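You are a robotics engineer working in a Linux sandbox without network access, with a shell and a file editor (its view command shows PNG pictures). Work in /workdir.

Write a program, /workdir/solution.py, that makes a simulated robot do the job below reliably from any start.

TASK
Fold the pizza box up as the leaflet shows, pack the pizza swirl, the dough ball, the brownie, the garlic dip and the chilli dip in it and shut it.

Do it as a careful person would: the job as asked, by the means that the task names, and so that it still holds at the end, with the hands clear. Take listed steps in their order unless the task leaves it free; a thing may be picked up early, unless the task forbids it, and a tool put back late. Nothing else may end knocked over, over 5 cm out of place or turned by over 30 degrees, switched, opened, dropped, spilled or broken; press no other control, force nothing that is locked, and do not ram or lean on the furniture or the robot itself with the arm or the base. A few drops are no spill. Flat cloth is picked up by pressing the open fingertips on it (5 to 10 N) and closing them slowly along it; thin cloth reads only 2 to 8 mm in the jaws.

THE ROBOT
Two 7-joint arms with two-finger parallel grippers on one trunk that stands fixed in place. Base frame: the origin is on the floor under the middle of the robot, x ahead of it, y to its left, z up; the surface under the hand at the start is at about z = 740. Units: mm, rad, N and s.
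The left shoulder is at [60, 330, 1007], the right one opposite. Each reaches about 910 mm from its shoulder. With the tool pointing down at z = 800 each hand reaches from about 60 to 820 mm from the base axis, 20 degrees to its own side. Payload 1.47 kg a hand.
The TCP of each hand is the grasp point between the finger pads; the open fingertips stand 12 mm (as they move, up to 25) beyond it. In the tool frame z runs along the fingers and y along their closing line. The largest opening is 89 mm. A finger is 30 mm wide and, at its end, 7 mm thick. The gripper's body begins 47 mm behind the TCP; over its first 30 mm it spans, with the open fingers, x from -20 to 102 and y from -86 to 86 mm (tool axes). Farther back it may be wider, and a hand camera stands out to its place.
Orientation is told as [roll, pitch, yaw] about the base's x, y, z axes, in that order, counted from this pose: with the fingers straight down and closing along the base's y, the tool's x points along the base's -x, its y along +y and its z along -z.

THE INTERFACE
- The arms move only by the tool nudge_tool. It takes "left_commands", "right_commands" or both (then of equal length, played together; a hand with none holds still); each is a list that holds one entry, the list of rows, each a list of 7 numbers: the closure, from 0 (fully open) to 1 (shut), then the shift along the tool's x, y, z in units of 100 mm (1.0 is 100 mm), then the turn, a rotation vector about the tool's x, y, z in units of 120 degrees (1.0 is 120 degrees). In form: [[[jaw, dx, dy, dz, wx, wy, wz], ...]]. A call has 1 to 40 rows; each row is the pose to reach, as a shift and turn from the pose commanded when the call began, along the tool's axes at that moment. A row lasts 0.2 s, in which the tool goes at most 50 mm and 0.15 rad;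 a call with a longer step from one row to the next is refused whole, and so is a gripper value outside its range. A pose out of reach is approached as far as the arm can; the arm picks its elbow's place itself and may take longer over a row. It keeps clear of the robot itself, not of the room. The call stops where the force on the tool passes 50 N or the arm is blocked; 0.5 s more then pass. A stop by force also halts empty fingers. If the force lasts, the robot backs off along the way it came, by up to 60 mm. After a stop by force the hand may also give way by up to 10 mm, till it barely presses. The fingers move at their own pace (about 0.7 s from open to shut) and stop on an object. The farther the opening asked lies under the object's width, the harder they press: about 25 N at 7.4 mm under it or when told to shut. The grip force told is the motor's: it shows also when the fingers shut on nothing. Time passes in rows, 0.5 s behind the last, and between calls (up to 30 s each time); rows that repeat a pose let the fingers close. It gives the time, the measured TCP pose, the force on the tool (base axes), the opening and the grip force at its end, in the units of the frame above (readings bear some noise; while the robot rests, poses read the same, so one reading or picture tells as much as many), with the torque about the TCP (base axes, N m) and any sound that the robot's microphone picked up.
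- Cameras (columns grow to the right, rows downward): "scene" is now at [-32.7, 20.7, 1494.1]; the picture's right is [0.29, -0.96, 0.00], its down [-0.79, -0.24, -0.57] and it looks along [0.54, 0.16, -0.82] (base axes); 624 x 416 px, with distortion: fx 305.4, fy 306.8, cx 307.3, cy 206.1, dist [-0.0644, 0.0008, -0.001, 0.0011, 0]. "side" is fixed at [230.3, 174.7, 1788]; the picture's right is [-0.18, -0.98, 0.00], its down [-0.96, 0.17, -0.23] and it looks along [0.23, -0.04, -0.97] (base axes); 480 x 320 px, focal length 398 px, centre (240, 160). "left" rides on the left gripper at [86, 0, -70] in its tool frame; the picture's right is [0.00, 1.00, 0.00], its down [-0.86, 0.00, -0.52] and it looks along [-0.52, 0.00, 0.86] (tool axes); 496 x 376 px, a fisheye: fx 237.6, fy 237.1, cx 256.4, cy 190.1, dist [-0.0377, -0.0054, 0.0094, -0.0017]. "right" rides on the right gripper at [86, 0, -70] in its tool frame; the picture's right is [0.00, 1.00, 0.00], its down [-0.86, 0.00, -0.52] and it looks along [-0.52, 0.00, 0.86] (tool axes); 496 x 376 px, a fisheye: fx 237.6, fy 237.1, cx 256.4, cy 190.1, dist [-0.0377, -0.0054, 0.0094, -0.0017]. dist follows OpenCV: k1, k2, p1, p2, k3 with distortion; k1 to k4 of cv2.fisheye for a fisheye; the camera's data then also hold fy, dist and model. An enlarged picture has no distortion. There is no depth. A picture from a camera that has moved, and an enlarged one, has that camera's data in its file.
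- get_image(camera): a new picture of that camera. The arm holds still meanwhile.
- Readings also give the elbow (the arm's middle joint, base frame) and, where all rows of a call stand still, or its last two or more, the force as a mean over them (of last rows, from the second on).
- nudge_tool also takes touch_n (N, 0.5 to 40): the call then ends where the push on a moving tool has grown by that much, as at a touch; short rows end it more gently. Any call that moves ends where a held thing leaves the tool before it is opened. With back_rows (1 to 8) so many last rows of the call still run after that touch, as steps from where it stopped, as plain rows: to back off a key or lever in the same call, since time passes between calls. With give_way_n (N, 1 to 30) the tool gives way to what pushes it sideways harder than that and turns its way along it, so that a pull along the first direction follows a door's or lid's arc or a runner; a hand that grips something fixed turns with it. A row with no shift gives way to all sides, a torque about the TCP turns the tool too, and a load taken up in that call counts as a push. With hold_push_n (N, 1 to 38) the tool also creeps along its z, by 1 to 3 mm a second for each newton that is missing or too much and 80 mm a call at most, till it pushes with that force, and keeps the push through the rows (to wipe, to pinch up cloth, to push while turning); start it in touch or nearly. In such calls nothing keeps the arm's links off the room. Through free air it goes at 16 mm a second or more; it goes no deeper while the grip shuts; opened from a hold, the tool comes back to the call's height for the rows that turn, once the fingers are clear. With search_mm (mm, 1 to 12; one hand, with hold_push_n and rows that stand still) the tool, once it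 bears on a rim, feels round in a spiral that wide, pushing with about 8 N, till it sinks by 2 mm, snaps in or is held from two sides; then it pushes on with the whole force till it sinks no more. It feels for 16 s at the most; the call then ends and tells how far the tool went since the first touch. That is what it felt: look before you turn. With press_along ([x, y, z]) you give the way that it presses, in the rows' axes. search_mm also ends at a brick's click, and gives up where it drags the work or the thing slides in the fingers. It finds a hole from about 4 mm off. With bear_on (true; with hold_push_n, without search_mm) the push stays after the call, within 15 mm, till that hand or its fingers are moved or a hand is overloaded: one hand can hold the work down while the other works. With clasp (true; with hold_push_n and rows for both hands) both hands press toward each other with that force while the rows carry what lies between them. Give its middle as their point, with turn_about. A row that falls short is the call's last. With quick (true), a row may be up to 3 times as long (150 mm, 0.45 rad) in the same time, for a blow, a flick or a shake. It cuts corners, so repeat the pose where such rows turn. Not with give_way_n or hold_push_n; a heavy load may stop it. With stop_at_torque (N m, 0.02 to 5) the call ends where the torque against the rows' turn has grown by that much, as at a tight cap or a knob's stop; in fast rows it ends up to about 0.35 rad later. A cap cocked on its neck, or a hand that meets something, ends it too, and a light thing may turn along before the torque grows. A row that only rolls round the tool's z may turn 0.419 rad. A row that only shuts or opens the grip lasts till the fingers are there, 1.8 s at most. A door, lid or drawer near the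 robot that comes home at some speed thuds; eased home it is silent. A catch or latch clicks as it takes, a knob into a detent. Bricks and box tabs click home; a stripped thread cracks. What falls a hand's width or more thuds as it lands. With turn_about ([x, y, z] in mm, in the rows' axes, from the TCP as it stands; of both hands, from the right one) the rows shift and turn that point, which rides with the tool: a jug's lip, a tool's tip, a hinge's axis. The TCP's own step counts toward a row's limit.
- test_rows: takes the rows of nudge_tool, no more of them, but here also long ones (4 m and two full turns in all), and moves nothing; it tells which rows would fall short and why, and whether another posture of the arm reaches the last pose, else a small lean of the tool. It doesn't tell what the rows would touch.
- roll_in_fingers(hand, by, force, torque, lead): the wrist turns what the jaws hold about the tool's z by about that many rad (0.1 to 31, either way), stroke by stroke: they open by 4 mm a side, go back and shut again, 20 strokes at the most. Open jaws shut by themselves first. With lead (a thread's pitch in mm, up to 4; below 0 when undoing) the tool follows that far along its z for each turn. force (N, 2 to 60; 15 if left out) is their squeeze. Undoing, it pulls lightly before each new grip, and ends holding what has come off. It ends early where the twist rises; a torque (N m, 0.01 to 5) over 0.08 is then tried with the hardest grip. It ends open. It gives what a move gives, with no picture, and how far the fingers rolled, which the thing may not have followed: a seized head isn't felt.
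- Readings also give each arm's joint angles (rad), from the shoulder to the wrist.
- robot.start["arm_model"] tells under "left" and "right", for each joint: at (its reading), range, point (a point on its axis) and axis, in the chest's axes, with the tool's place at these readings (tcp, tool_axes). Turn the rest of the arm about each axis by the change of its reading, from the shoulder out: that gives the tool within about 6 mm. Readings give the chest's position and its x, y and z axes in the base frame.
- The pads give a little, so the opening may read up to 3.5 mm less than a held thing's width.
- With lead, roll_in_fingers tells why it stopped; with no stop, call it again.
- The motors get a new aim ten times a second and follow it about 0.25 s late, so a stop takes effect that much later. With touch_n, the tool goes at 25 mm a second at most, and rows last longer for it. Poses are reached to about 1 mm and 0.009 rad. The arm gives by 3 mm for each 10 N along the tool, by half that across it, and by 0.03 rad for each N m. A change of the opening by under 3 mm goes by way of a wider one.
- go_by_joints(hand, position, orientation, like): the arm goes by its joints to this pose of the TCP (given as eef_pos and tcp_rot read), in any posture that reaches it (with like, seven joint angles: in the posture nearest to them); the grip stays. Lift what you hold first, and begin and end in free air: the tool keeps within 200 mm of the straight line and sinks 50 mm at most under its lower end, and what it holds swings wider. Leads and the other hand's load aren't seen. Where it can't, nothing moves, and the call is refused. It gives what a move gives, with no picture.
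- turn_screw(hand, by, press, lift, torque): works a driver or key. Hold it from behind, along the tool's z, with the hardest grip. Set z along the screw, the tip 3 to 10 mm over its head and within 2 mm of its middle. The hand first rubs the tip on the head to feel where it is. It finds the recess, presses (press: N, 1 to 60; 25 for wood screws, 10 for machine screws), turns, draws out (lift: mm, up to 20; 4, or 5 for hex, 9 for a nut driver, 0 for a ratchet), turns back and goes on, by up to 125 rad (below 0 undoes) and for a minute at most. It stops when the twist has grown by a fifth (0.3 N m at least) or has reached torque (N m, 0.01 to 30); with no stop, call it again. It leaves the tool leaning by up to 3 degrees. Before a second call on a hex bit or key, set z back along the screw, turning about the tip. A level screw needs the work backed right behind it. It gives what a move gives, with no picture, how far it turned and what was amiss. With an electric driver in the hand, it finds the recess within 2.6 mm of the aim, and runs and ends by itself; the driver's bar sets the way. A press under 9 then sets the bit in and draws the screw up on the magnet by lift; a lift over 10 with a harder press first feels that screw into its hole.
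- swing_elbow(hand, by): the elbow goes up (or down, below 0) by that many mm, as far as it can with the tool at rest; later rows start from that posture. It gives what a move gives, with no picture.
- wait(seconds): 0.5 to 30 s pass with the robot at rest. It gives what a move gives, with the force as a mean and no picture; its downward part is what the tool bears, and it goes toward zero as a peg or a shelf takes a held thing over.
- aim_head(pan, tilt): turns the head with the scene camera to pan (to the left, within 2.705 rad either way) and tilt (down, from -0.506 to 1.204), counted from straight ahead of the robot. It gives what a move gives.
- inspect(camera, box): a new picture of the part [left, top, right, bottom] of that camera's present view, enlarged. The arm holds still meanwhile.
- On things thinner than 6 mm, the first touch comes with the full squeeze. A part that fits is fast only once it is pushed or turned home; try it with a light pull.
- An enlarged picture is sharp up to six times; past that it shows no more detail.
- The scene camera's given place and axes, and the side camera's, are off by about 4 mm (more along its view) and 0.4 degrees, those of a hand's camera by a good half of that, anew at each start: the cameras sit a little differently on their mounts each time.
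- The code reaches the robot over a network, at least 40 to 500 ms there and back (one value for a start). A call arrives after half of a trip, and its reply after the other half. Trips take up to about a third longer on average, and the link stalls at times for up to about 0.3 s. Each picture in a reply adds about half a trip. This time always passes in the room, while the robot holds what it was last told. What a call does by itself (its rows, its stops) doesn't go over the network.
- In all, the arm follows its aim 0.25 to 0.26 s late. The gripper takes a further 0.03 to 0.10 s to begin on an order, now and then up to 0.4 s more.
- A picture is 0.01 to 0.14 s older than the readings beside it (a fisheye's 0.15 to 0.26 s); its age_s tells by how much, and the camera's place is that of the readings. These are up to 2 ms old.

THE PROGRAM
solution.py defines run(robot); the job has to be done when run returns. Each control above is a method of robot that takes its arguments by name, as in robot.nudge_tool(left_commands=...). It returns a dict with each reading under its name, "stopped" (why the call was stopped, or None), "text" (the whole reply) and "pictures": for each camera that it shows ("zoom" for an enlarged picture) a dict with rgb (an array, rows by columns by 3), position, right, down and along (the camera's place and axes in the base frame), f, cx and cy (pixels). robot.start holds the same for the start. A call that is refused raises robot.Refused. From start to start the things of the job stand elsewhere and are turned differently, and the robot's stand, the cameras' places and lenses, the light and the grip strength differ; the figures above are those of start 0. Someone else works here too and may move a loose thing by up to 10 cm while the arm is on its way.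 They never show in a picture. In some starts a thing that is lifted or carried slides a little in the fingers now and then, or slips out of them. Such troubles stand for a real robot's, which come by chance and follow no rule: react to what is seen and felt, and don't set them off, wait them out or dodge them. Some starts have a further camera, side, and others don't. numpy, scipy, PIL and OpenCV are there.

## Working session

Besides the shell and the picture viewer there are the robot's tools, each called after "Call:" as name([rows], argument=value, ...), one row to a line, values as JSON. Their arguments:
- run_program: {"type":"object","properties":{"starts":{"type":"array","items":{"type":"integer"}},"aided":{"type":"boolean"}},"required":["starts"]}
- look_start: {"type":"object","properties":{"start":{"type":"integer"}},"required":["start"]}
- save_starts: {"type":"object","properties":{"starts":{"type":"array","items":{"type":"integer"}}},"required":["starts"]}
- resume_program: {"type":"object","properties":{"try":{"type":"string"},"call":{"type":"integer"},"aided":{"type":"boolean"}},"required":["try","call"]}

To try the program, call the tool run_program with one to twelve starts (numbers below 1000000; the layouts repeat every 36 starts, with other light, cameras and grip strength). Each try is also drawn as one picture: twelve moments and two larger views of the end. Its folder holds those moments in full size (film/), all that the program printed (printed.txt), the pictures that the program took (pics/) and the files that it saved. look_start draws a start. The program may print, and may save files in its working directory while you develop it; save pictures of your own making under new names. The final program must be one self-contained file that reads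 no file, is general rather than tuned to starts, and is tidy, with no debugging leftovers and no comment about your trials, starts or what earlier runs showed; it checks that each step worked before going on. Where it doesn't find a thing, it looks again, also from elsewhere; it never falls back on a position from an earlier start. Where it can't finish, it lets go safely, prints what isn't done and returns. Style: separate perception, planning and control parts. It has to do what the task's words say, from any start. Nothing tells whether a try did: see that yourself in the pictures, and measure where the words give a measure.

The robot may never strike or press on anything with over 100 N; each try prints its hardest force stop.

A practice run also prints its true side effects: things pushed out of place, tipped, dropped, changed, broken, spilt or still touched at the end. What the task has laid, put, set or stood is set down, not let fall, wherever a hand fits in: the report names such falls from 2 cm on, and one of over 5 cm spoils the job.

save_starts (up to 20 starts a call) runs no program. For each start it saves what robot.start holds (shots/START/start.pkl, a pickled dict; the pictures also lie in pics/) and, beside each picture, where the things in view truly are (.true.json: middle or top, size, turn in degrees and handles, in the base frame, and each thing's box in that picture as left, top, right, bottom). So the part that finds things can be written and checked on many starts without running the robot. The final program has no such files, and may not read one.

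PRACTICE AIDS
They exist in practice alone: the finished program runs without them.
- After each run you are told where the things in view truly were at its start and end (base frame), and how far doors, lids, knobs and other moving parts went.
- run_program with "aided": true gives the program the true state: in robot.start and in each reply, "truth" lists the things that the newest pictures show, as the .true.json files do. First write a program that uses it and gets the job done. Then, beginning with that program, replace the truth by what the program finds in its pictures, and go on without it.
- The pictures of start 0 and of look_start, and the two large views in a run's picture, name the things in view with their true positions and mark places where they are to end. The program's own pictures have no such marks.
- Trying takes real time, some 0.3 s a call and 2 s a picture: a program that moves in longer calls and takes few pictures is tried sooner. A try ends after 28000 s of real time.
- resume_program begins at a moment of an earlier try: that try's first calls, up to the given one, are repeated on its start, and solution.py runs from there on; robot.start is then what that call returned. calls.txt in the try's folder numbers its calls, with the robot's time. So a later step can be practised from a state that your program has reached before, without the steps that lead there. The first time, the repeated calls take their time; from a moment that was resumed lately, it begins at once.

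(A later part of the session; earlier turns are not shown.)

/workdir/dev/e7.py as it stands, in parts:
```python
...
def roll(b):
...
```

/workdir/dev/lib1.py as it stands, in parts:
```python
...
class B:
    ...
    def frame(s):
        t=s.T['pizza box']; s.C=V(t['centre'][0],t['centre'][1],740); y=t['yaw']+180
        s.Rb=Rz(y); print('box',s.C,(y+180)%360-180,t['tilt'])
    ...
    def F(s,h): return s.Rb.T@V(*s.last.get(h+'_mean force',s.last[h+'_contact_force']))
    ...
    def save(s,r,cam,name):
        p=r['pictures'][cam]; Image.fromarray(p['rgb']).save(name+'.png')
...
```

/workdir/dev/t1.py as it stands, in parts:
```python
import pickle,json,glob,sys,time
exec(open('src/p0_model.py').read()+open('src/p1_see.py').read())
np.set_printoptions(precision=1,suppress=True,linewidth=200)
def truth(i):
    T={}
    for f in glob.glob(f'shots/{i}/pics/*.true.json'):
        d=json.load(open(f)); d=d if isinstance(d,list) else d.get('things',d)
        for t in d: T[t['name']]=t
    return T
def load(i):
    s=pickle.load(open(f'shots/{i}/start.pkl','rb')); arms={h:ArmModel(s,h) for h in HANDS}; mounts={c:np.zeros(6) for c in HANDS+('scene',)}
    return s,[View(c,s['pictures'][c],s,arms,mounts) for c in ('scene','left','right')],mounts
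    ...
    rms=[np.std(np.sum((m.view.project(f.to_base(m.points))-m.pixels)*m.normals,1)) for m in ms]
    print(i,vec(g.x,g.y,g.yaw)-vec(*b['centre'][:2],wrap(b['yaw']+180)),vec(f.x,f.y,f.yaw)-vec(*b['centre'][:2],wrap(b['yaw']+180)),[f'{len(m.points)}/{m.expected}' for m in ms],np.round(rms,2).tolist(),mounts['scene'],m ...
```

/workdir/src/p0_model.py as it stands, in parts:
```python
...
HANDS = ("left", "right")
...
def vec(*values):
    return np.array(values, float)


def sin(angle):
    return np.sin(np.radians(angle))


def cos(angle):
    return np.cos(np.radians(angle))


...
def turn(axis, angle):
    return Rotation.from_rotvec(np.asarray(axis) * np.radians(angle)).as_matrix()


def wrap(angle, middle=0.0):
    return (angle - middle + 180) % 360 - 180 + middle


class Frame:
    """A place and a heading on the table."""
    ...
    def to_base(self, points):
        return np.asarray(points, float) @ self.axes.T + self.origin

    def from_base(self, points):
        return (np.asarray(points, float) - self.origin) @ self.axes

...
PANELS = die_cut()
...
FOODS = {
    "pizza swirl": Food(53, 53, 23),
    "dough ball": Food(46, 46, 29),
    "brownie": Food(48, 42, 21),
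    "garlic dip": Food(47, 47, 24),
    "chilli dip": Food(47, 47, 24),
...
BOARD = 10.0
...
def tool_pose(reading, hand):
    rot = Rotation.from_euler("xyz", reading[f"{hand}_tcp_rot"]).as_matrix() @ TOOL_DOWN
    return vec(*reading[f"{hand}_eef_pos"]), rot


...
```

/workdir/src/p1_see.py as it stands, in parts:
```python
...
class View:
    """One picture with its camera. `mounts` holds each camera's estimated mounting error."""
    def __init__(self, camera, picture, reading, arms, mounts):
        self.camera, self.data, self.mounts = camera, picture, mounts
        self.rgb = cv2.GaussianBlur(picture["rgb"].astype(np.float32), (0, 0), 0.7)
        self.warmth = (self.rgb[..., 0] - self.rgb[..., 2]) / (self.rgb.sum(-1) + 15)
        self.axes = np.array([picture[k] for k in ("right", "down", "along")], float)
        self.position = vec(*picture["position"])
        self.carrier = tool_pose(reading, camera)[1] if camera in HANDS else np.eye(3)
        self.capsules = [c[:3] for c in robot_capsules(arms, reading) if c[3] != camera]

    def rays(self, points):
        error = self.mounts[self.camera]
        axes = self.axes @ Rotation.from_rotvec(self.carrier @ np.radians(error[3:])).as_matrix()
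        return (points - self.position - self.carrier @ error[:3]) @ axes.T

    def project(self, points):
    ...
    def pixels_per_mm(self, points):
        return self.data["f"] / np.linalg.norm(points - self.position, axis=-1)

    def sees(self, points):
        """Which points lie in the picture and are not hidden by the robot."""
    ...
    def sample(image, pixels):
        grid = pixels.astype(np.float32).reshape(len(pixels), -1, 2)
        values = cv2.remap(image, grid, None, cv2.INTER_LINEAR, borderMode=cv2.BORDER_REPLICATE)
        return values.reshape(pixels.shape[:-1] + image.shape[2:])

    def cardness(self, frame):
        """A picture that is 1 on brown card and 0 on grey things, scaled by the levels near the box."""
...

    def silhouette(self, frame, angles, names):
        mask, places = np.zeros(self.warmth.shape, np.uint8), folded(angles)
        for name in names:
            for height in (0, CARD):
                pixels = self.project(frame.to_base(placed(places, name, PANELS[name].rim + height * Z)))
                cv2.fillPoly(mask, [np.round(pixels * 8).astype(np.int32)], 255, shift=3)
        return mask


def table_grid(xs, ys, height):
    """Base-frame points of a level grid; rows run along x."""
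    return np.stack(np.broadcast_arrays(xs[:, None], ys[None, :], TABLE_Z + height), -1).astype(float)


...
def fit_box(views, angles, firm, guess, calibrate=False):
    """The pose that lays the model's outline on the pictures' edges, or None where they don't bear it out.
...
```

View /workdir/v.png

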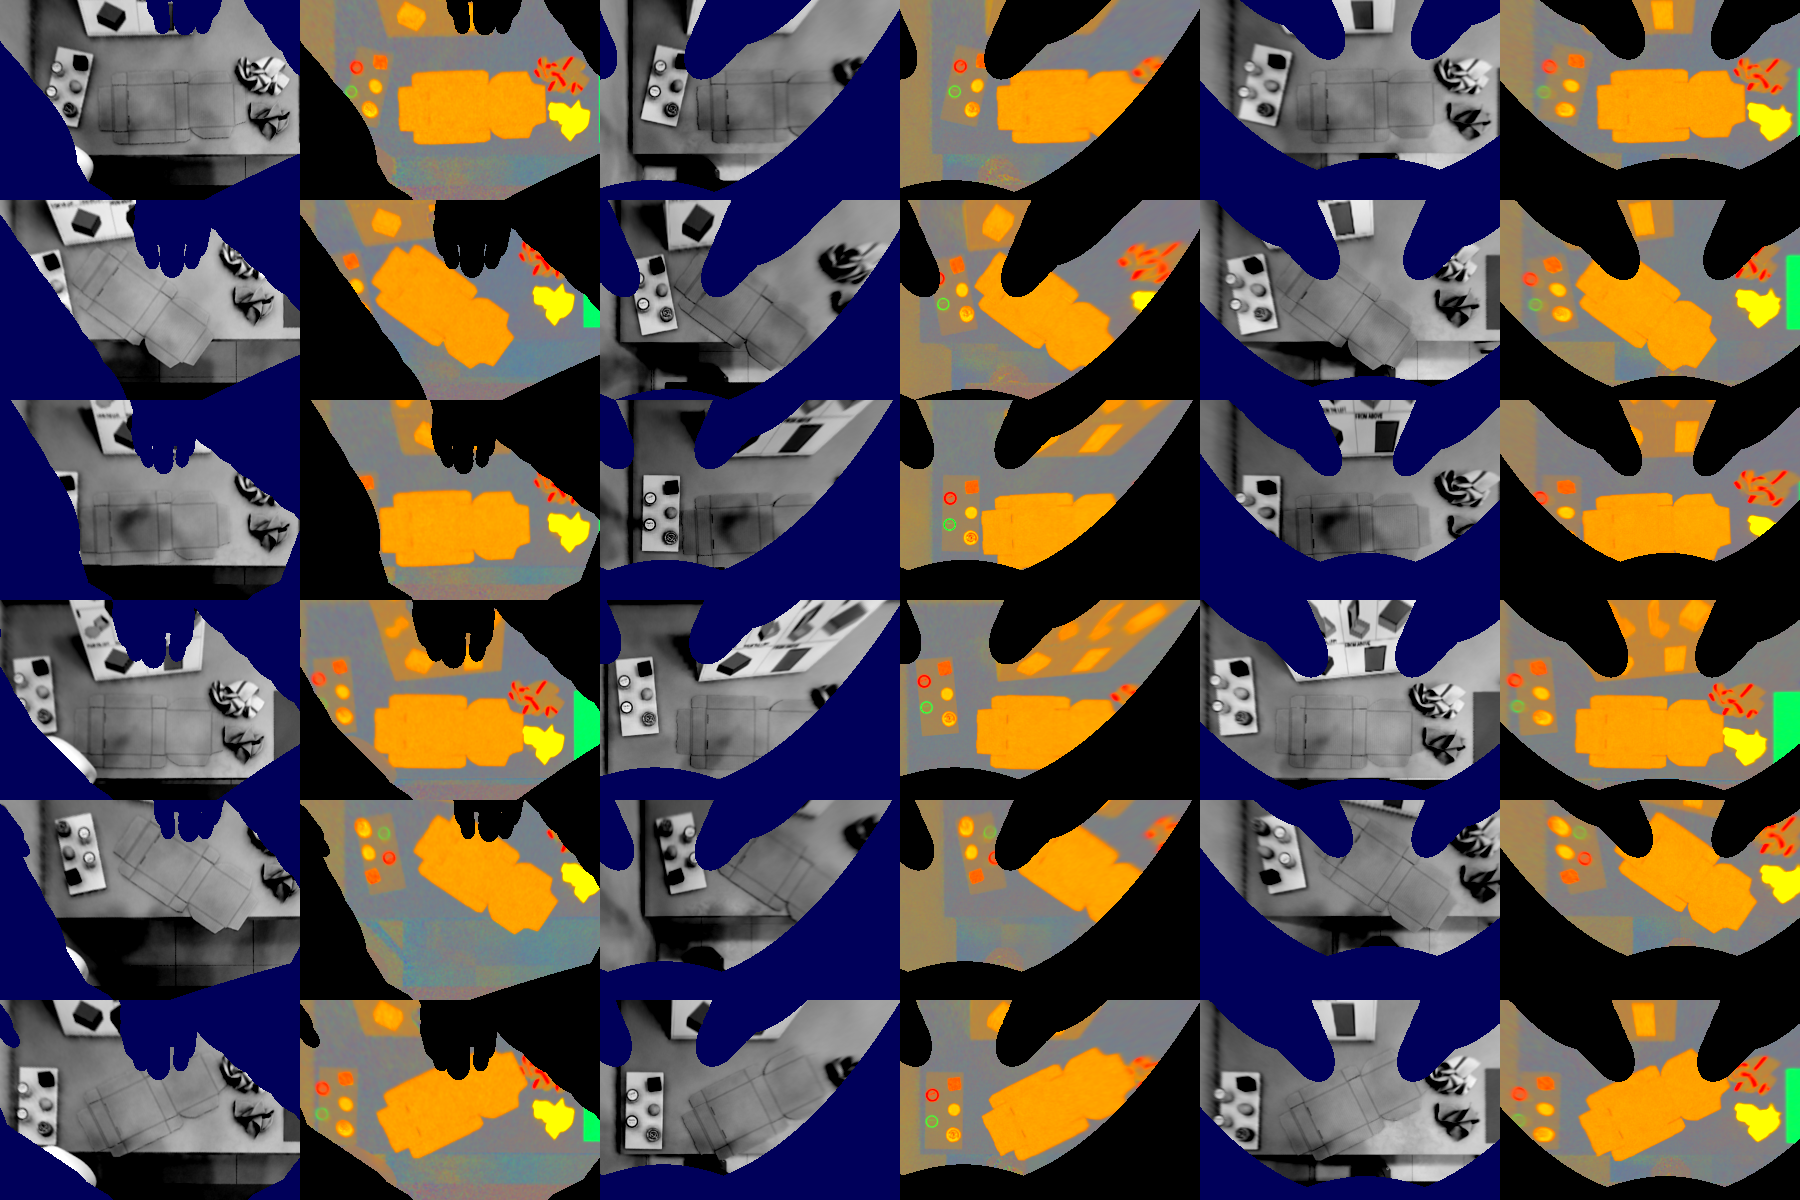

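```bash
cd /workdir; cat dev/e10.py dev/e11.py; tail -32 runs/043_start2/printed.txt; grep -h -o "stopped[^|]*" runs/0*/calls.txt | sed 's/[0-9.]\+/N/g' | sort | uniq -c | sort -rn | head -20; head -5 runs/043_start2/calls.txt
```

```text
def trial(b,h,yaw,H,d,L,l,Fz,P,w=40):
    H=V(*H); R=padR(d,l,yaw); E=padE(d,yaw,w); z0=7*max(0,sind(l))
    b.path(h,[(H+d*(L+10)+Z*8,R,J(w))]*2,E,v=30)
    C=comp(b,h,E); b.path(h,[(H+d*(L+8)+Z*z0,R),(H+d*(L+2)+Z*z0-C@(Fz*Z),R),(H+d*(L-2)+Z*z0-C@(4*d+Fz*Z),R)]+[(None,R)]*2,E,v=2)
    press(b,h,d*P+Z*Fz,E,2); out=f'l{l} Fz{Fz} P{P}: {b.at(h,E)[[0,2]]} F{b.F(h)[[0,2]]}'; H=H+Z*1.5
    u=lambda a:d*cosd(a)+Z*sind(a); t=lambda a:-d*sind(a)+Z*cosd(a)
    for a in (8,17):
        m=b.at(h,E)-H; c=b.cat(h,E)-H; f=b.F(h); r=np.hypot(m@d,m[2]); a0=np.degrees(np.arctan2(m[2],m@d)); C=comp(b,h,E)
        T=min(260*a/18,260)/L; side=m-d*(m@d)-Z*m[2]; e0=c-m; e1=e0+C@(f-(P*u(a)-T*t(a)))
        b.path(h,[(H+side+u(a0+(a-a0)*s)*r+e0+(e1-e0)*s,R) for s in [.5,1,1,1]],E,v=8)
        m=b.at(h,E)-H; f=b.F(h); a1=np.degrees(np.arctan2(m[2],m@d)); A=[x['now'] for x in b.last['truth'] if 'right lid wing' in x['name']]
        out+=f' | a{a1:.1f} true{A} P{f@u(a1):.1f} T{-f@t(a1):.1f}'
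        if f@u(a1)<2: break
    print(out,b.angles()[-22:]); b.path(h,[(b.at(h,E)+d*14,R)],E)
def run(robot):
    global START; START=robot.start
    b=B(robot); b.look(); b.frame(); h='right'; d=V(-1,0,0); print(b.F('left'))
    for l,Fz,P in [(8,2,8),(8,2,11),(8,2,14),(8,7,8),(3,2,8),(3,7,8),(0,7,8),(-4,7,8),(0,7,6),(0,7,11)]:
        trial(b,h,-270,(-87,-280,0),d,45,l,Fz,P); b.look(); t=b.T['pizza box']; b.C[:2]=t['centre'][:2]
    print(b.F('left'))
def run(robot):
    global START; START=robot.start
    b=B(robot); b.look(); b.frame(); D=[]
    home(b,'right',(-100,-400,250),Rz(-180)@R0); home(b,'left',(0,250,250),Rz(-180)@R0)
    def rec(h): D.append((h,k,b.cmd[h],b.meas(h),b.last[h+'_joint angles'],b.last.get(h+'_mean force'),b.last[h+'_wrist_torque']))
    k=0
    for h,ps in (('left',[(0,100,0,0,-180),(100,0,0,15,-90),(-100,50,0,-15,-180),(0,-230,-30,0,-180),(0,0,-20,0,-180)]),('right',[(0,0,15,0,-180),(100,-250,0,10,-270),(-100,-250,0,-10,-270),(0,-350,10,0,-180),(110,0,0,10,-270)])):
        for x,y,rx,ry,yaw in ps:
            k+=1; R=Rx(rx)@Ry(ry)@Rz(yaw)@R0
            b.path(h,[((x,y,80),R,1),((x,y,14),R,1)],v=40); b.path(h,[(None,None)]*4); rec(h)
            b.go(h,(x,y,-3),touch_n=3,v=2); p=b.cat(h); C=comp(b,h,TIP)
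            for F in [(0,0,10),(0,0,24),(6,0,24),(0,6,24),(-6,0,24),(0,-6,24),(0,0,24),(0,0,10)]:
                b.path(h,[(p-C@V(*F),None)]*5,v=6); rec(h)
            b.path(h,[(p+Z*3,None),(p+Z*12,None)],v=6); b.path(h,[(None,None)]*4); rec(h); b.go(h,(x,y,80),v=40)
        if h=='left':
            b.go(h,(0,0,12),v=40); b.go(h,(0,0,-3),touch_n=3,v=2); u=-comp(b,h,TIP)@Z; u/=np.linalg.norm(u)
            r=b.play({h:[(*b.cmd[h],1)]*10},hold_push_n=30,bear_on=True,press_along=[float(x) for x in b.ori(h).T@u]); print(u*10,r['text'])
            for i in range(3): b.last=b.r.wait(seconds=1); b.st('wait',h)
            b.sync(h); b.path(h,[(None,None)]*3); b.st('still',h); b.path(h,[(b.cat(h)-u*10,None)]*3); b.st('back10',h); b.path(h,[(b.cat(h)-u*10,None)]*3); b.st('back20',h); b.path(h,[(b.cat(h)-u*10,None)]*3); b.st('back30',h)
            b.sync(h); b.go(h,(0,250,200),v=40)
    pickle.dump((START['arm_model'],START['chest position'],D),open('cal.pkl','wb'))
let t=342 l 0.9 -214.1 10.3 F -0.8 0.4 0.2 | Lbe=90 Ls=89 Lw=95 Rbe=86 @454,115,742 y1 t0
box [454. 115. 740.] 1.0 0
hold [ 0.1 -2.4 36.6] t=349 l -0.3 -245.7 3.2 F -0.1 -1.8 29.2 |
box [454. 115. 740.] 1.0 0
down t=352 r -138.1 -260.8 0.9 F -0.1 1.0 1.7 |
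edge [-11.8  -3.5   6.6] t=355 r -129.8 -259.6 0.7 F -9.2 -2.3 6.0 |
a8 P12.8 T1.9 t=357 r -129.1 -259.7 6.1 F -13.1 1.7 -0.8 | Rw=8
a20 P12.4 T3.9 t=359 r -126.2 -259.6 16.7 F -14.0 -1.6 -0.2 | Rw=21
a34 P13.6 T5.4 t=360 r -121.2 -259.7 25.5 F -13.5 -2.4 2.8 | Rw=34
a48 P13.2 T5.1 t=362 r -113.5 -259.4 34.5 F -12.1 -0.8 6.6 | Rw=49
free t=364 r -137.1 -259.9 21.4 F 0.2 0.1 0.6 | Rw=22
over w40 t=373 r -53.4 -259.6 11.7 F -1.9 1.1 4.3 | Rw=166
over w40 t=374 r -53.4 -259.6 11.6 F -1.9 1.2 4.1 |
over w40 t=376 r -53.4 -259.6 11.6 F -1.8 1.4 4.0 |
rest w40 t=381 r -121.2 -259.6 88.8 F -0.0 0.1 0.2 | Rw=98
  shot s1_-1 Lbe=90 Lw=95 Rbe=86 Rw=98 @454,115,742 y1 t0
box [454. 115. 740.] 1.0 0
down t=389 r 36.7 -384.1 2.6 F -0.2 -1.8 8.1 |
edge [ 0.2 -5.4  8.1] t=392 r 36.5 -359.5 3.1 F 0.1 -5.0 9.2 |
a8 P0.2 T0.5 t=394 r 35.2 -328.2 7.7 F 0.2 0.1 -0.0 |
Traceback (most recent call last):
  File "solution.py", line 286, in run
    pin(b,h,-180,H,d,44.5); overfold(b,h,-180,H,d,44.5,100,deep=10,n=1,a0=20); b.shot('s2',(0,-230,20),170)
    ~~~^^^^^^^^^^^^^^^^^^^
  File "solution.py", line 273, in pin
    assert f@U(a)>4,'lost'
           ^^^^^^^^
AssertionError: lost
1 1.5 s go_by_joints
2 4.0 s go_by_joints
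3 4.0 s inspect
4 5.8 s nudge_tool
5 7.4 s nudge_tool
```

```bash
cd /workdir; cat runs/034_start2/printed.txt | cut -c1-150; cat runs/038_start2/printed.txt | cut -c1-170; grep -h "off by\|stopped" runs/0*/printed.txt | sed 's/[0-9.]\+/N/g' | cut -c1-330| sort | uniq -c | sort -rn | head -14
```

```text
box [461. 117. 740.] 2.0 0
touch t=194 l 0.1 206.4 0.7 F 1.8 7.2 0.8 | Lbe=90 Ls=86 Rbe=86 Rfe=86 Rs=83 @461,117,741 y2 t0
edge t=195 l -0.1 205.4 1.0 F 0.5 9.0 -0.3 | @461,116,741
a57 t=203 l 0.5 179.4 46.4 F -0.7 8.0 5.8 | Lfe=91 f2=24 f3=33 @461,115,741
free w40 t=207 l 0.0 218.8 34.0 F 0.1 0.2 0.2 | Ls=86 f2=9 f3=13
under w40 t=210 l -0.4 189.9 7.7 F 0.1 -0.3 -0.1 |
f1 w40 t=215 l 0.0 80.2 86.4 F 0.9 0.8 2.2 | Lfe=91 Rfe=89 f1=85 f2=18 f3=22
rest w46 t=220 l 0.0 215.2 46.3 F -0.1 0.3 0.0 | Ls=86 Rfe=86 f1=41 f2=10 f3=14
up w46 t=224 l 9.9 118.1 54.8 F -0.0 1.0 0.2 | Lfe=91 Rfe=88 f1=82 f2=13 f3=16
roll w43 t=226 l 10.2 97.5 49.0 F 0.4 1.6 1.9 | Rfe=92 f1=90 f2=18 f3=23
  shot s1_0 Lbe=90 Lfe=91 Rbe=86 Rfe=92 Rs=83 f1=90 f2=18 f3=23 @461,115,741 y2 t0
roll w46 t=228 l 10.4 97.6 46.3 F 0.1 1.9 2.8 | Lfe=95 Rfe=93 f1=91 f2=24 f3=30
roll w46 t=229 l 9.8 97.6 44.9 F -0.5 1.4 3.7 | Lfe=96 Rfe=94 f2=33 f3=32
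roll w46 t=230 l 10.1 97.3 42.6 F 0.2 1.7 3.6 | Lfe=100 Rfe=96 f2=46
roll w46 t=232 l 10.1 97.1 40.4 F 0.1 1.6 4.8 | Lfe=102 Rfe=98 f2=56 f3=35
  shot s1_4 Lbe=90 Lfe=102 Rbe=86 Rfe=98 Rs=84 f1=91 f2=56 f3=35 @461,115,741 y2 t0
roll w44 t=233 l 10.3 97.1 37.9 F -0.4 0.4 6.1 | Lfe=98 Rfe=96 Rs=84 f2=50 f3=58
roll w42 t=234 l 10.6 96.7 35.0 F -1.4 -0.5 5.7 | Lfe=95 Rfe=94 Rs=85 f3=70
roll w37 t=236 l 10.9 96.6 30.9 F -1.2 -0.5 8.2 | Lfe=93 Rfe=93 f2=49 f3=86
roll w27 t=237 l 11.3 96.4 26.6 F -2.5 2.3 9.4 | Lfe=91 Rfe=91 Rs=86 f1=90 f3=100
  shot s1_8 Lbe=90 Lfe=91 Rbe=86 Rfe=91 Rs=86 f1=90 f2=49 f3=100 @461,115,741 y2 t0
roll w20 t=239 l 11.4 96.3 21.9 F -0.9 0.6 10.5 | Lfe=90 Rfe=90 Rs=87 f1=89 f2=54 f3=108
  !! stopped stopped in row 4 (left hand): the held thing left the tool; the commanded pose is now the measured one
roll w9 t=240 l 10.9 96.2 16.1 F 1.2 -1.7 5.0 | Rs=88 f1=90 f2=59 f3=121
  shot s1_10 Lbe=90 Lfe=90 Rbe=86 Rfe=90 Rs=88 f1=90 f2=59 f3=121 @461,115,741 y2 t0
shut w9 t=242 l 10.7 96.1 16.0 F 0.6 -2.6 4.8 |
  shot s2 Lbe=90 Lfe=90 Rbe=86 Rfe=90 Rs=88 f1=90 f2=59 f3=121 @461,115,741 y2 t0
drag w9 t=244 l 10.7 96.2 15.9 F -2.4 -1.8 12.0 | f3=120
drag w9 t=245 l 10.8 96.2 15.8 F -6.4 0.0 21.4 | f2=60
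  shot s3 Lbe=90 Lfe=90 Rbe=86 Rfe=90 Rs=88 f1=90 f2=60 f3=120 @461,115,741 y2 t0
box [461. 115. 740.] 2.0 0
light w11 t=245 l 8.7 99.2 14.8 F 0.1 -3.2 2.0 | Lbe=90 Lfe=90 Ls=88 Rbe=86 Rs=88 f1=90 f2=57 f3=120 @461,115,741 y2 t0
tilt t=248 l 25.0 94.3 26.3 F -1.8 -3.6 -1.5 | f2=56 f3=121 @461,116,741
press w11.4 t=249 l 26.7 94.0 23.6 F -1.4 -2.9 1.3 | f2=57
press w11.4 t=250 l 26.7 94.2 20.4 F -1.4 -2.6 8.4 | f2=58 f3=120
press w11.2 t=252 l 26.3 93.4 18.1 F -5.3 -1.1 16.0 | f2=69 f3=109
press w11.2 t=253 l 26.3 93.4 17.8 F -6.0 -0.6 23.0 |
press w11.2 t=254 l 26.3 93.2 17.3 F -7.5 1.3 30.4 |
press w11.2 t=256 l 26.4 93.2 17.3 F -7.0 0.6 27.8 |
press w10.7 t=263 l 26.6 93.5 17.3 F -6.9 0.9 27.6 |
press w9.7 t=264 l 26.8 94.0 17.0 F -5.9 1.7 28.0 | f2=71
press w9.7 t=266 l 26.8 93.9 17.0 F -5.2 2.7 37.2 | f2=73 f3=108
press w9.7 t=267 l 27.0 94.1 16.3 F -11.0 3.6 44.8 | Ls=89 Rs=89 f2=81 f3=100
['heard: click, click']
open t=268 l 28.6 96.1 27.2 F 0.0 -0.0 0.3 | f2=86 f3=93
open t=274 l 28.5 96.1 27.2 F -0.0 -0.0 0.0 |
open t=276 l 28.4 96.0 27.4 F -0.1 -0.1 -0.1 |
off t=279 l -0.7 202.8 115.1 F -0.1 -0.1 0.5 |
  shot s3 Lbe=90 Lfe=90 Ls=89 Rbe=86 Rs=89 f1=90 f2=86 f3=93 @461,116,741 y2 t0
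  shot s4 Lbe=90 Lfe=90 Ls=89 Rbe=86 Rs=89 f1=90 f2=86 f3=93 @461,116,741 y2 t0
     19   !! off by left N []
     18   !! off by right N []
     12   !! off by right N ['right hand out of reach, approached as far as the arm can: row N (row N: the arm would meet the other arm; short by N mm and N rad)']
     12   !! off by right N ["right joints allow a turn about the tool's z of: [N, -N]"]
     11   !! stopped stopped in row N (left hand): the held thing left the tool; the commanded pose is now the measured one
      8   !! stopped stopped in row N (left hand): the force on the tool passed its limit at N N (the readings are from after the stop); the commanded pose is now the measured one
      8   !! off by right N ['right hand out of reach, approached as far as the arm can: row N (row N: the arm is stretched; short by N mm and N rad)']
      4 stopped in row N (right hand): the force on the tool changed by as much as was asked; the commanded pose now lies on the row's line, as far along as the tool got
      3   !! off by left N ["left hand out of reach, approached as far as the arm can: row N (row N: the arm would meet the robot's body; short by N mm and N rad)", 'the left forearm leant on something, up to N N', 'hardest press of base, trunk or arm so far: N N']
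      1 stopped in row N (right hand): the held thing left the tool; the commanded pose is now the measured one
      1 stopped in row N (left hand): the force on the tool changed by as much as was asked; the commanded pose now lies on the row's line, as far along as the tool got
      1 N ['stopped', 'text', 't', 'left_eef_pos', 'left_tcp_rot', 'left_contact_force', 'left_wrist_torque', 'left_width', 'left_finger_force', 'left_joint angles', 'left_elbow', 'right_eef_pos', 'right_tcp_rot', 'right_contact_force', 'right_wrist_torque', 'right_width', 'right_finger_force', 'right_joint angles', 'right_elbow', "righ
      1   !! stopped stopped in row N (right hand): the held thing left the tool; the commanded pose is now the measured one
      1   !! stopped stopped in row N (right hand): the force on the tool passed its limit at N N (the readings are from after the stop); the commanded pose is now the measured one
```

```bash
cd /workdir; cat > dev/t4.py <<'E'
exec(open('dev/t1.py').read().split("if __name__")[0])
from PIL import Image
import collections
S=collections.defaultdict(list); rows=[]
for i in range(36):
    s,vs,mounts=load(i); T=truth(i); b=T['pizza box']; f=fit_box(vs,{},list(PANELS),Frame(*b['centre'][:2],wrap(b['yaw']+180)),True)
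    v=vs[1]; G=f.to_base(np.mgrid[-200:200:5,-380:260:5,2:3].reshape(3,-1).T); ok=v.sees(G); px=v.project(G)[ok]; L=np.log(v.sample(v.rgb,px)+4); c=v.sample(v.cardness(f),px)
    tab=np.median(L[c<.2],0); card=np.median(L[c>.8],0)
    ft=lambda l:(lambda d:np.stack([d[...,0]-d[...,2],d[...,0]-d[...,1],d.mean(-1)],-1))(l-tab)
    S['card'].append(ft(card)); row=[]
    for n,fd in FOODS.items():
        if n not in T: continue
        cx,cy=T[n]['centre'][:2]; o=np.arange(-40,40.); g=table_grid(cx-o,cy-o,10+fd.height-4); r=np.hypot(*np.meshgrid(o,o))
        if not v.sees(g[r<30]).all(): continue
        im=v.sample(v.rgb,v.project(g)); F=ft(np.log(im+4)); row.append(im)
        S[n].append(np.median(F[(r>18)&(r<22)] if 'dip' in n else F[r<16],0))
        if 'dip' in n: S['lid'].append(np.median(F[r<14],0))
        if n=='dough ball': S['board'].append(np.median(F[(r>32)&(r<36)],0))
    if len(row)==5: rows.append(np.vstack(row))
for k,v in S.items(): print(k,len(v),*[np.percentile(np.array(v)[:,j],[0,50,100]).round(2).tolist() for j in range(3)])
Image.fromarray(np.hstack(rows[:20]).astype(np.uint8)).save('v.png')
E
python3 dev/t4.py
```

```text
card 36 [0.51, 0.52, 0.54] [0.19, 0.2, 0.21] [-0.21, -0.05, 0.08]
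pizza swirl 35 [0.89, 1.0, 1.07] [0.39, 0.44, 0.47] [-0.42, -0.3, -0.16]
dough ball 36 [0.64, 0.77, 0.8] [0.23, 0.26, 0.27] [-0.17, -0.04, 0.12]
board 36 [0.07, 0.08, 0.11] [0.02, 0.03, 0.05] [-0.17, 0.15, 0.27]
brownie 33 [0.47, 0.58, 0.65] [0.29, 0.33, 0.37] [-1.0, -0.87, -0.78]
garlic dip 34 [-0.02, 0.05, 0.09] [-0.25, -0.12, -0.01] [-0.64, -0.32, 0.04]
lid 65 [0.08, 0.1, 0.23] [0.0, 0.02, 0.16] [0.17, 0.31, 0.42]
chilli dip 31 [0.3, 0.47, 0.69] [0.22, 0.4, 0.6] [-0.42, -0.2, 0.01]
```

View /workdir/v.png

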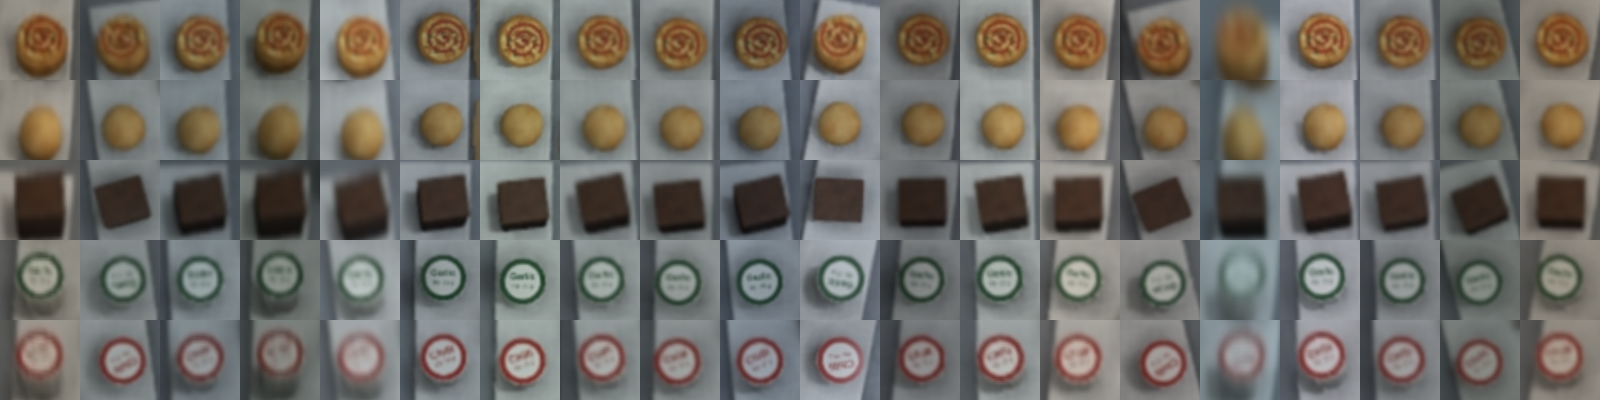

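```bash
cd /workdir/src; python3 - <<'E'
s=open('p1_see.py').read()
s=s.replace('''        self.carrier = tool_pose(reading, camera)[1] if camera in HANDS else np.eye(3)
''','')
s=s.replace('''        error = self.mounts[self.camera]
        axes = self.axes @ Rotation.from_rotvec(self.carrier @ np.radians(error[3:])).as_matrix()
        return (points - self.position - self.carrier @ error[:3]) @ axes.T
''','''        error = self.mounts[self.camera]
        return ((points - self.position) @ self.axes.T - error[:3]) @ turn(error[3:], 1)
''')
s=s.replace('''    def silhouette(self''','''    def colours(self, points):
        """log(R/B), log(R/G) and the log of the brightness at these points."""
        r, g, b = np.moveaxis(np.log(self.sample(self.rgb, self.project(points)) + 4), -1, 0)
        return np.stack([r - b, r - g, (r + g + b) / 3], -1)

    def silhouette(self''')
s+='''

def blur(image, sigma):
    return cv2.GaussianBlur(image, (0, 0), sigma)


def ramp(values, zero, one):
    return np.clip((values - zero) / (one - zero), 0, 1)


def flat_depth(frame, points):
    """How deep points of the table lie inside the flat blank's outline; negative outside."""
    cell, corner = 2.0, vec(-200, -430)
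    mask = np.zeros((200, 350), np.uint8)
    for panel in PANELS.values():
        cv2.fillPoly(mask, [np.round((panel.outline - corner)[:, ::-1] / cell).astype(np.int32)], 1)
    mask = cv2.morphologyEx(mask, cv2.MORPH_CLOSE, np.ones((5, 5)))
    depth = cv2.distanceTransform(mask, cv2.DIST_L2, 3) - cv2.distanceTransform(1 - mask, cv2.DIST_L2, 3)
    return cell * View.sample(depth, (frame.from_base(points)[..., :2] - corner)[..., ::-1] / cell)


def table_tints(views, frame):
    """For each camera, the colour of the bare table around the flat blank."""
    points = frame.to_base(np.mgrid[-190:190:5, -400:240:5, 0:1].reshape(3, -1).T)
    points = points[np.abs(flat_depth(frame, points) + 20) < 14]
    return {camera: np.median(np.concatenate([v.colours(points)[v.sees(points)] for v in views if v.camera == camera]), 0)
            for camera in {v.camera for v in views}}


class Room:
    """The table's near edge and what stands on the table, seen while the blank lies flat."""

    CELL = 4.0

    def __init__(self, views, frame, tints):
        self.xs, self.ys = np.arange(80, 1000, self.CELL), np.arange(-600, 800, self.CELL)
        grid = table_grid(self.xs, self.ys, 0)
        depth = flat_depth(frame, grid)
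        seen = [cv2.erode(v.sees(grid).astype(np.uint8), np.ones((3, 3))) > 0 for v in views]
        colours = [blur(v.colours(grid) - tints[v.camera], 0.8) for v in views]
        self.edge, self.slope = self.find_edge(seen, colours, depth, frame)
        plain, odd = np.zeros(depth.shape), np.zeros(depth.shape)
        for visible, colour in zip(seen, colours):
            table = np.hypot(colour[..., 0], colour[..., 1]) < 0.045
            card = np.hypot(colour[..., 0] - 0.52, colour[..., 1] - 0.2) < 0.12
            usual = np.where(depth > 0, card, table) | (np.abs(depth) < 11)
            plain += visible & usual
            odd += visible & ~usual
        blocked = ((odd > 1.5 * plain) & (self.inland(grid) > 12)).astype(np.uint8)
        blocked = cv2.morphologyEx(blocked, cv2.MORPH_OPEN, np.ones((4, 4)))
        self.blocked = cv2.morphologyEx(blocked, cv2.MORPH_CLOSE, np.ones((7, 7)))
        self.distance = self.CELL * (cv2.distanceTransform(1 - self.blocked, cv2.DIST_L2, 5)
                                     - cv2.distanceTransform(self.blocked, cv2.DIST_L2, 5))

    def find_edge(self, seen, colours, depth, frame):
        """The farthest long line short of the blank's middle at which the picture turns from dark to light."""
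        usable = [visible & (depth < -8) for visible in seen]
        rise = sum(ok * np.clip(np.gradient(c[..., 2], axis=0), 0, 0.08) for ok, c in zip(usable, colours))
        rise = (rise / np.maximum(sum(usable), 1)).astype(np.float32)
        slopes, starts = np.linspace(-0.2, 0.2, 41), np.arange(100, frame.x - 20, 2.0)
        rows = (starts[:, None, None] + slopes[:, None] * self.ys - self.xs[0]) / self.CELL
        score = View.sample(rise, np.stack(np.broadcast_arrays(np.arange(len(self.ys)), rows), -1)).sum(-1)
        slope = np.argmax(score.max(0))
        line = score[:, slope]
        peaks = (line > 0.5 * line.max()) & (line >= np.roll(line, 1)) & (line >= np.roll(line, -1))
        return starts[peaks][-1], slopes[slope]

    def inland(self, points):
        """How far points lie beyond the table's near edge."""
        return points[..., 0] - self.edge - self.slope * points[..., 1]

    def clearance(self, points):
        """How far points lie from the nearest thing on the table."""
        i = np.clip(np.round((points[..., 0] - self.xs[0]) / self.CELL).astype(int), 0, len(self.xs) - 1)
        j = np.clip(np.round((points[..., 1] - self.ys[0]) / self.CELL).astype(int), 0, len(self.ys) - 1)
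        return self.distance[i, j]


Sighting = namedtuple("Sighting", "point yaw score")


def food_likeness(name, colour, cell):
    """How much each pixel looks like the top of this food, or like the rim of this dip."""
    if name in ("pizza swirl", "dough ball"):
        colour = blur(colour, 2 / cell)
    warm, red, light = np.moveaxis(colour, -1, 0)
    redder_than_card = red - 0.385 * warm
    if name == "pizza swirl":
        return ramp(warm, 0.62, 0.85) * ramp(red, 0.28, 0.36)
    if name == "dough ball":
        return ramp(warm, 0.54, 0.66) * ramp(redder_than_card, 0.025, -0.005) * ramp(red, 0.17, 0.21)
    if name == "brownie":
        return ramp(redder_than_card, 0.03, 0.07) * ramp(light - blur(light, 40 / cell), -0.15, -0.4)
    return ramp(-red, 0.02, 0.14) if name == "garlic dip" else ramp(redder_than_card, 0.06, 0.2)


def food_pattern(name, yaw, cell):
    """A filter that adds up what belongs to the food and takes off what lies beside it."""
    food = FOODS[name]
    x, y = cell * np.mgrid[-int(44 / cell):int(44 / cell) + 1, -int(44 / cell):int(44 / cell) + 1]
    beyond = np.hypot(x, y) - food.length / 2
    if name == "brownie":
        beyond = np.maximum(abs(x * cos(yaw) + y * sin(yaw)) - food.length / 2,
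                            abs(y * cos(yaw) - x * sin(yaw)) - food.width / 2)
    own = ramp(beyond, 0, -2) * (ramp(beyond, -7, -5) if "dip" in name else 1)
    beside = ramp(beyond, -1, 1) * (beyond < 8) + ((beyond < -9) if "dip" in name else 0)
    return (own / own.sum() - beside / beside.sum()).astype(np.float32)


def find_food(views, tints, name, around, radius, ground=BOARD):
    """The best sighting of a food within `radius` of a base-frame point, or None."""
    cell, food = 1.0 if radius < 100 else 2.0, FOODS[name]
    xs, ys = (c + np.arange(-radius - 45, radius + 46, cell) for c in around[:2])
    grid = table_grid(xs, ys, ground + food.height * (1 if "dip" in name else 0.55))
    likeness, weight = 0, 1e-6
    for view in views:
        sharpness = view.sees(grid) * view.pixels_per_mm(grid) ** 2
        likeness = likeness + sharpness * food_likeness(name, view.colours(grid) - tints[view.camera], cell)
        weight = weight + sharpness
    likeness = (likeness / weight).astype(np.float32)
    best = None
    for yaw in (range(0, 180, 3 if radius < 100 else 15) if name == "brownie" else [0]):
        score = cv2.filter2D(likeness, -1, food_pattern(name, yaw, cell), borderType=cv2.BORDER_CONSTANT)
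        score[np.hypot(grid[..., 0] - around[0], grid[..., 1] - around[1]) > radius] = 0
        i, j = np.unravel_index(np.argmax(score), score.shape)
        if score[i, j] > (best.score if best else 0.42):
            best = Sighting(grid[i, j], yaw, score[i, j])
    return best
'''
open('p1_see.py','w').write(s)
E
cd /workdir; cat > dev/t5.py <<'E'
exec(open('dev/t1.py').read().split("if __name__")[0])
from PIL import Image
tiles=[]; rooms={}
for i in range(36):
    s,vs,mounts=load(i); T=truth(i); b=T['pizza box']; f=fit_box(vs,{},list(PANELS),Frame(*b['centre'][:2],wrap(b['yaw']+180)),True)
    t0=time.time(); tints=table_tints(vs,f); room=Room(vs,f,tints); rooms[i]=(room.__dict__,(f.x,f.y,f.yaw)); t1=time.time(); out=''
    for n in FOODS:
        g=find_food(vs,tints,n,vec(520,350),420)
        out+=' | '+('None' if g is None else '%d %d %.2f'%(*(g.point[:2]-T[n]['centre'][:2]),g.score) if n in T else '?')
    print(i,room.edge,round(room.slope,2),out,'%.1f %.1f'%(t1-t0,time.time()-t1))
    G=table_grid(room.xs,room.ys,0); im=vs[0].sample(vs[0].rgb,vs[0].project(G))*1.; im[room.blocked>0]=im[room.blocked>0]*.5+(120,0,120); im[np.abs(room.inland(G))<3]=(0,255,0)
    im=np.ascontiguousarray(im[::-1,::-1][25:,10:-30]).astype(np.uint8); cv2.putText(im,str(i),(5,20),0,.6,(255,255,0)); tiles.append(im)
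pickle.dump(rooms,open('dev/rooms.pkl','wb'))
Image.fromarray(np.vstack([np.hstack(tiles[6*k:6*k+6]) for k in range(6)])).save('v.png')
E
python3 dev/t5.py
```

```text
0 240.0 0.0  | 0 -2 0.81 | -4 -4 0.79 | 1 -1 0.65 | 1 -1 0.51 | -1 0 0.65 4.3 7.3
1 240.0 0.0  | -1 -2 0.79 | -3 -4 0.83 | -1 -1 0.94 | -2 -2 0.58 | -1 -2 0.79 3.9 6.9
2 292.0 0.0  | 1 -2 0.83 | -4 -3 0.79 | 1 -2 0.75 | 0 -1 0.53 | 0 0 0.62 5.1 6.8
3 188.0 0.0  | -1 -2 0.80 | -4 -2 0.79 | 3 1 0.77 | -2 0 0.55 | 0 -1 0.62 0.8 6.8
4 292.0 0.0  | 2 -2 0.78 | -3 -3 0.73 | 0 -1 0.63 | 2 0 0.55 | 2 -1 0.57 1.2 6.5
5 184.0 0.0  | -1 -2 0.79 | -7 -3 0.84 | 0 -1 0.73 | -3 -1 0.43 | -2 -2 0.60 0.8 6.8
6 196.0 0.0  | 2 -5 0.71 | -1 -4 0.80 | 2 -4 0.76 | 2 -4 0.85 | 0 -3 0.79 0.5 7.0
7 230.0 -0.02  | 0 -3 0.70 | -3 -5 0.77 | 0 -3 0.75 | -1 -2 0.88 | -3 -2 0.81 0.5 6.9
8 288.0 0.0  | 1 -5 0.76 | -4 -6 0.78 | 2 -2 0.72 | -1 -2 0.80 | 0 -3 0.77 0.7 6.8
9 236.0 0.0  | 0 -1 0.80 | -4 -2 0.80 | 0 0 0.71 | -1 0 0.64 | -2 1 0.76 0.6 6.7
10 284.0 0.0  | -2 0 0.78 | -5 -2 0.80 | -2 3 0.79 | -2 1 0.63 | -2 2 0.69 0.6 6.4
11 284.0 0.0  | -1 -2 0.77 | -4 -2 0.78 | 0 -1 0.71 | -2 0 0.75 | -2 0 0.79 0.6 6.2
12 340.0 0.0  | -2 -3 0.79 | -5 -3 0.82 | 4 1 0.72 | -1 0 0.63 | -1 -1 0.55 0.7 6.4
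13 188.0 -0.01  | -1 0 0.79 | -1 -1 0.78 | 0 3 0.90 | 0 0 0.62 | 0 0 0.76 0.4 6.7
14 188.0 0.0  | 1 -3 0.77 | -2 -4 0.79 | 2 -1 0.78 | 1 -1 0.64 | 0 -2 0.75 0.9 6.5
15 288.0 0.0  | 2 0 0.79 | -3 -3 0.82 | 0 -1 0.74 | 1 -1 0.89 | -1 -2 0.89 0.6 6.3
16 240.0 0.0  | -1 0 0.79 | -3 0 0.80 | 2 2 0.74 | -1 1 0.63 | -1 1 0.72 0.6 6.4
17 230.0 0.01  | -5 -1 0.87 | -7 -4 0.84 | -5 -1 0.91 | -5 -2 0.70 | -3 -3 0.86 0.4 6.4
18 336.0 -0.01  | -1 1 0.64 | -7 -3 0.71 | 2 2 0.68 | None | -2 -1 0.49 0.5 6.4
19 292.0 0.0  | 1 -4 0.76 | -2 -6 0.79 | 3 -3 0.64 | 2 -2 0.80 | 2 -2 0.74 1.0 6.5
20 190.0 -0.01  | 0 -4 0.73 | -3 -5 0.78 | 0 -3 0.75 | -2 -2 0.80 | -2 -1 0.85 0.7 6.3
21 232.0 0.0  | 0 -2 0.72 | -4 -3 0.79 | -2 1 0.77 | -2 1 0.71 | -3 1 0.75 0.4 6.2
22 288.0 0.0  | 1 -1 0.80 | -3 -3 0.82 | -1 -1 0.68 | 0 0 0.56 | 1 -1 0.65 0.8 6.5
23 236.0 0.01  | 2 -2 0.77 | -1 -3 0.80 | 1 0 0.73 | 0 0 0.65 | 2 1 0.79 0.5 7.0
24 336.0 0.0  | -1 -1 0.84 | -6 -4 0.82 | -1 -1 0.74 | -2 1 0.58 | -2 -1 0.67 0.8 7.1
25 436.0 0.0  | -2 -2 0.73 | -7 -3 0.76 | 0 -1 0.76 | None | -1 -1 0.58 0.9 7.2
26 188.0 0.0  | 0 -1 0.84 | -4 -4 0.84 | 2 0 0.77 | -2 1 0.70 | -1 1 0.70 0.7 7.6
27 288.0 0.0  | -1 -1 0.78 | -4 -1 0.79 | 1 0 0.75 | -2 1 0.59 | -2 0 0.65 0.7 7.2
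28 236.0 0.0  | 0 0 0.72 | -2 -2 0.82 | 1 1 0.78 | 0 2 0.85 | 1 1 0.80 0.6 7.2
29 292.0 0.0  | 1 -2 0.75 | -2 -4 0.79 | 1 -1 0.79 | 2 -2 0.77 | 0 -1 0.80 0.7 7.1
30 188.0 0.0  | 1 2 0.85 | -2 1 0.89 | 1 2 0.67 | 0 2 0.73 | None 0.4 7.0
31 188.0 0.0  | -1 -3 0.80 | -3 -5 0.79 | 0 -1 0.75 | -1 0 0.70 | -3 0 0.68 0.4 6.6
32 192.0 0.0  | -1 4 0.84 | 0 2 0.86 | -2 6 0.85 | 1 4 0.73 | 1 3 0.81 0.7 6.2
33 240.0 0.0  | 1 -1 0.78 | -4 -3 0.79 | 1 -1 0.73 | 0 0 0.65 | 0 0 0.71 0.7 6.3
34 292.0 0.0  | -2 -3 0.79 | -3 -4 0.87 | 2 -2 0.84 | -1 -3 0.57 | 1 -2 0.90 0.7 6.3
35 288.0 0.0  | 1 1 0.78 | -4 -2 0.79 | 1 1 0.74 | 1 1 0.48 | 1 1 0.57 0.6 6.5
```

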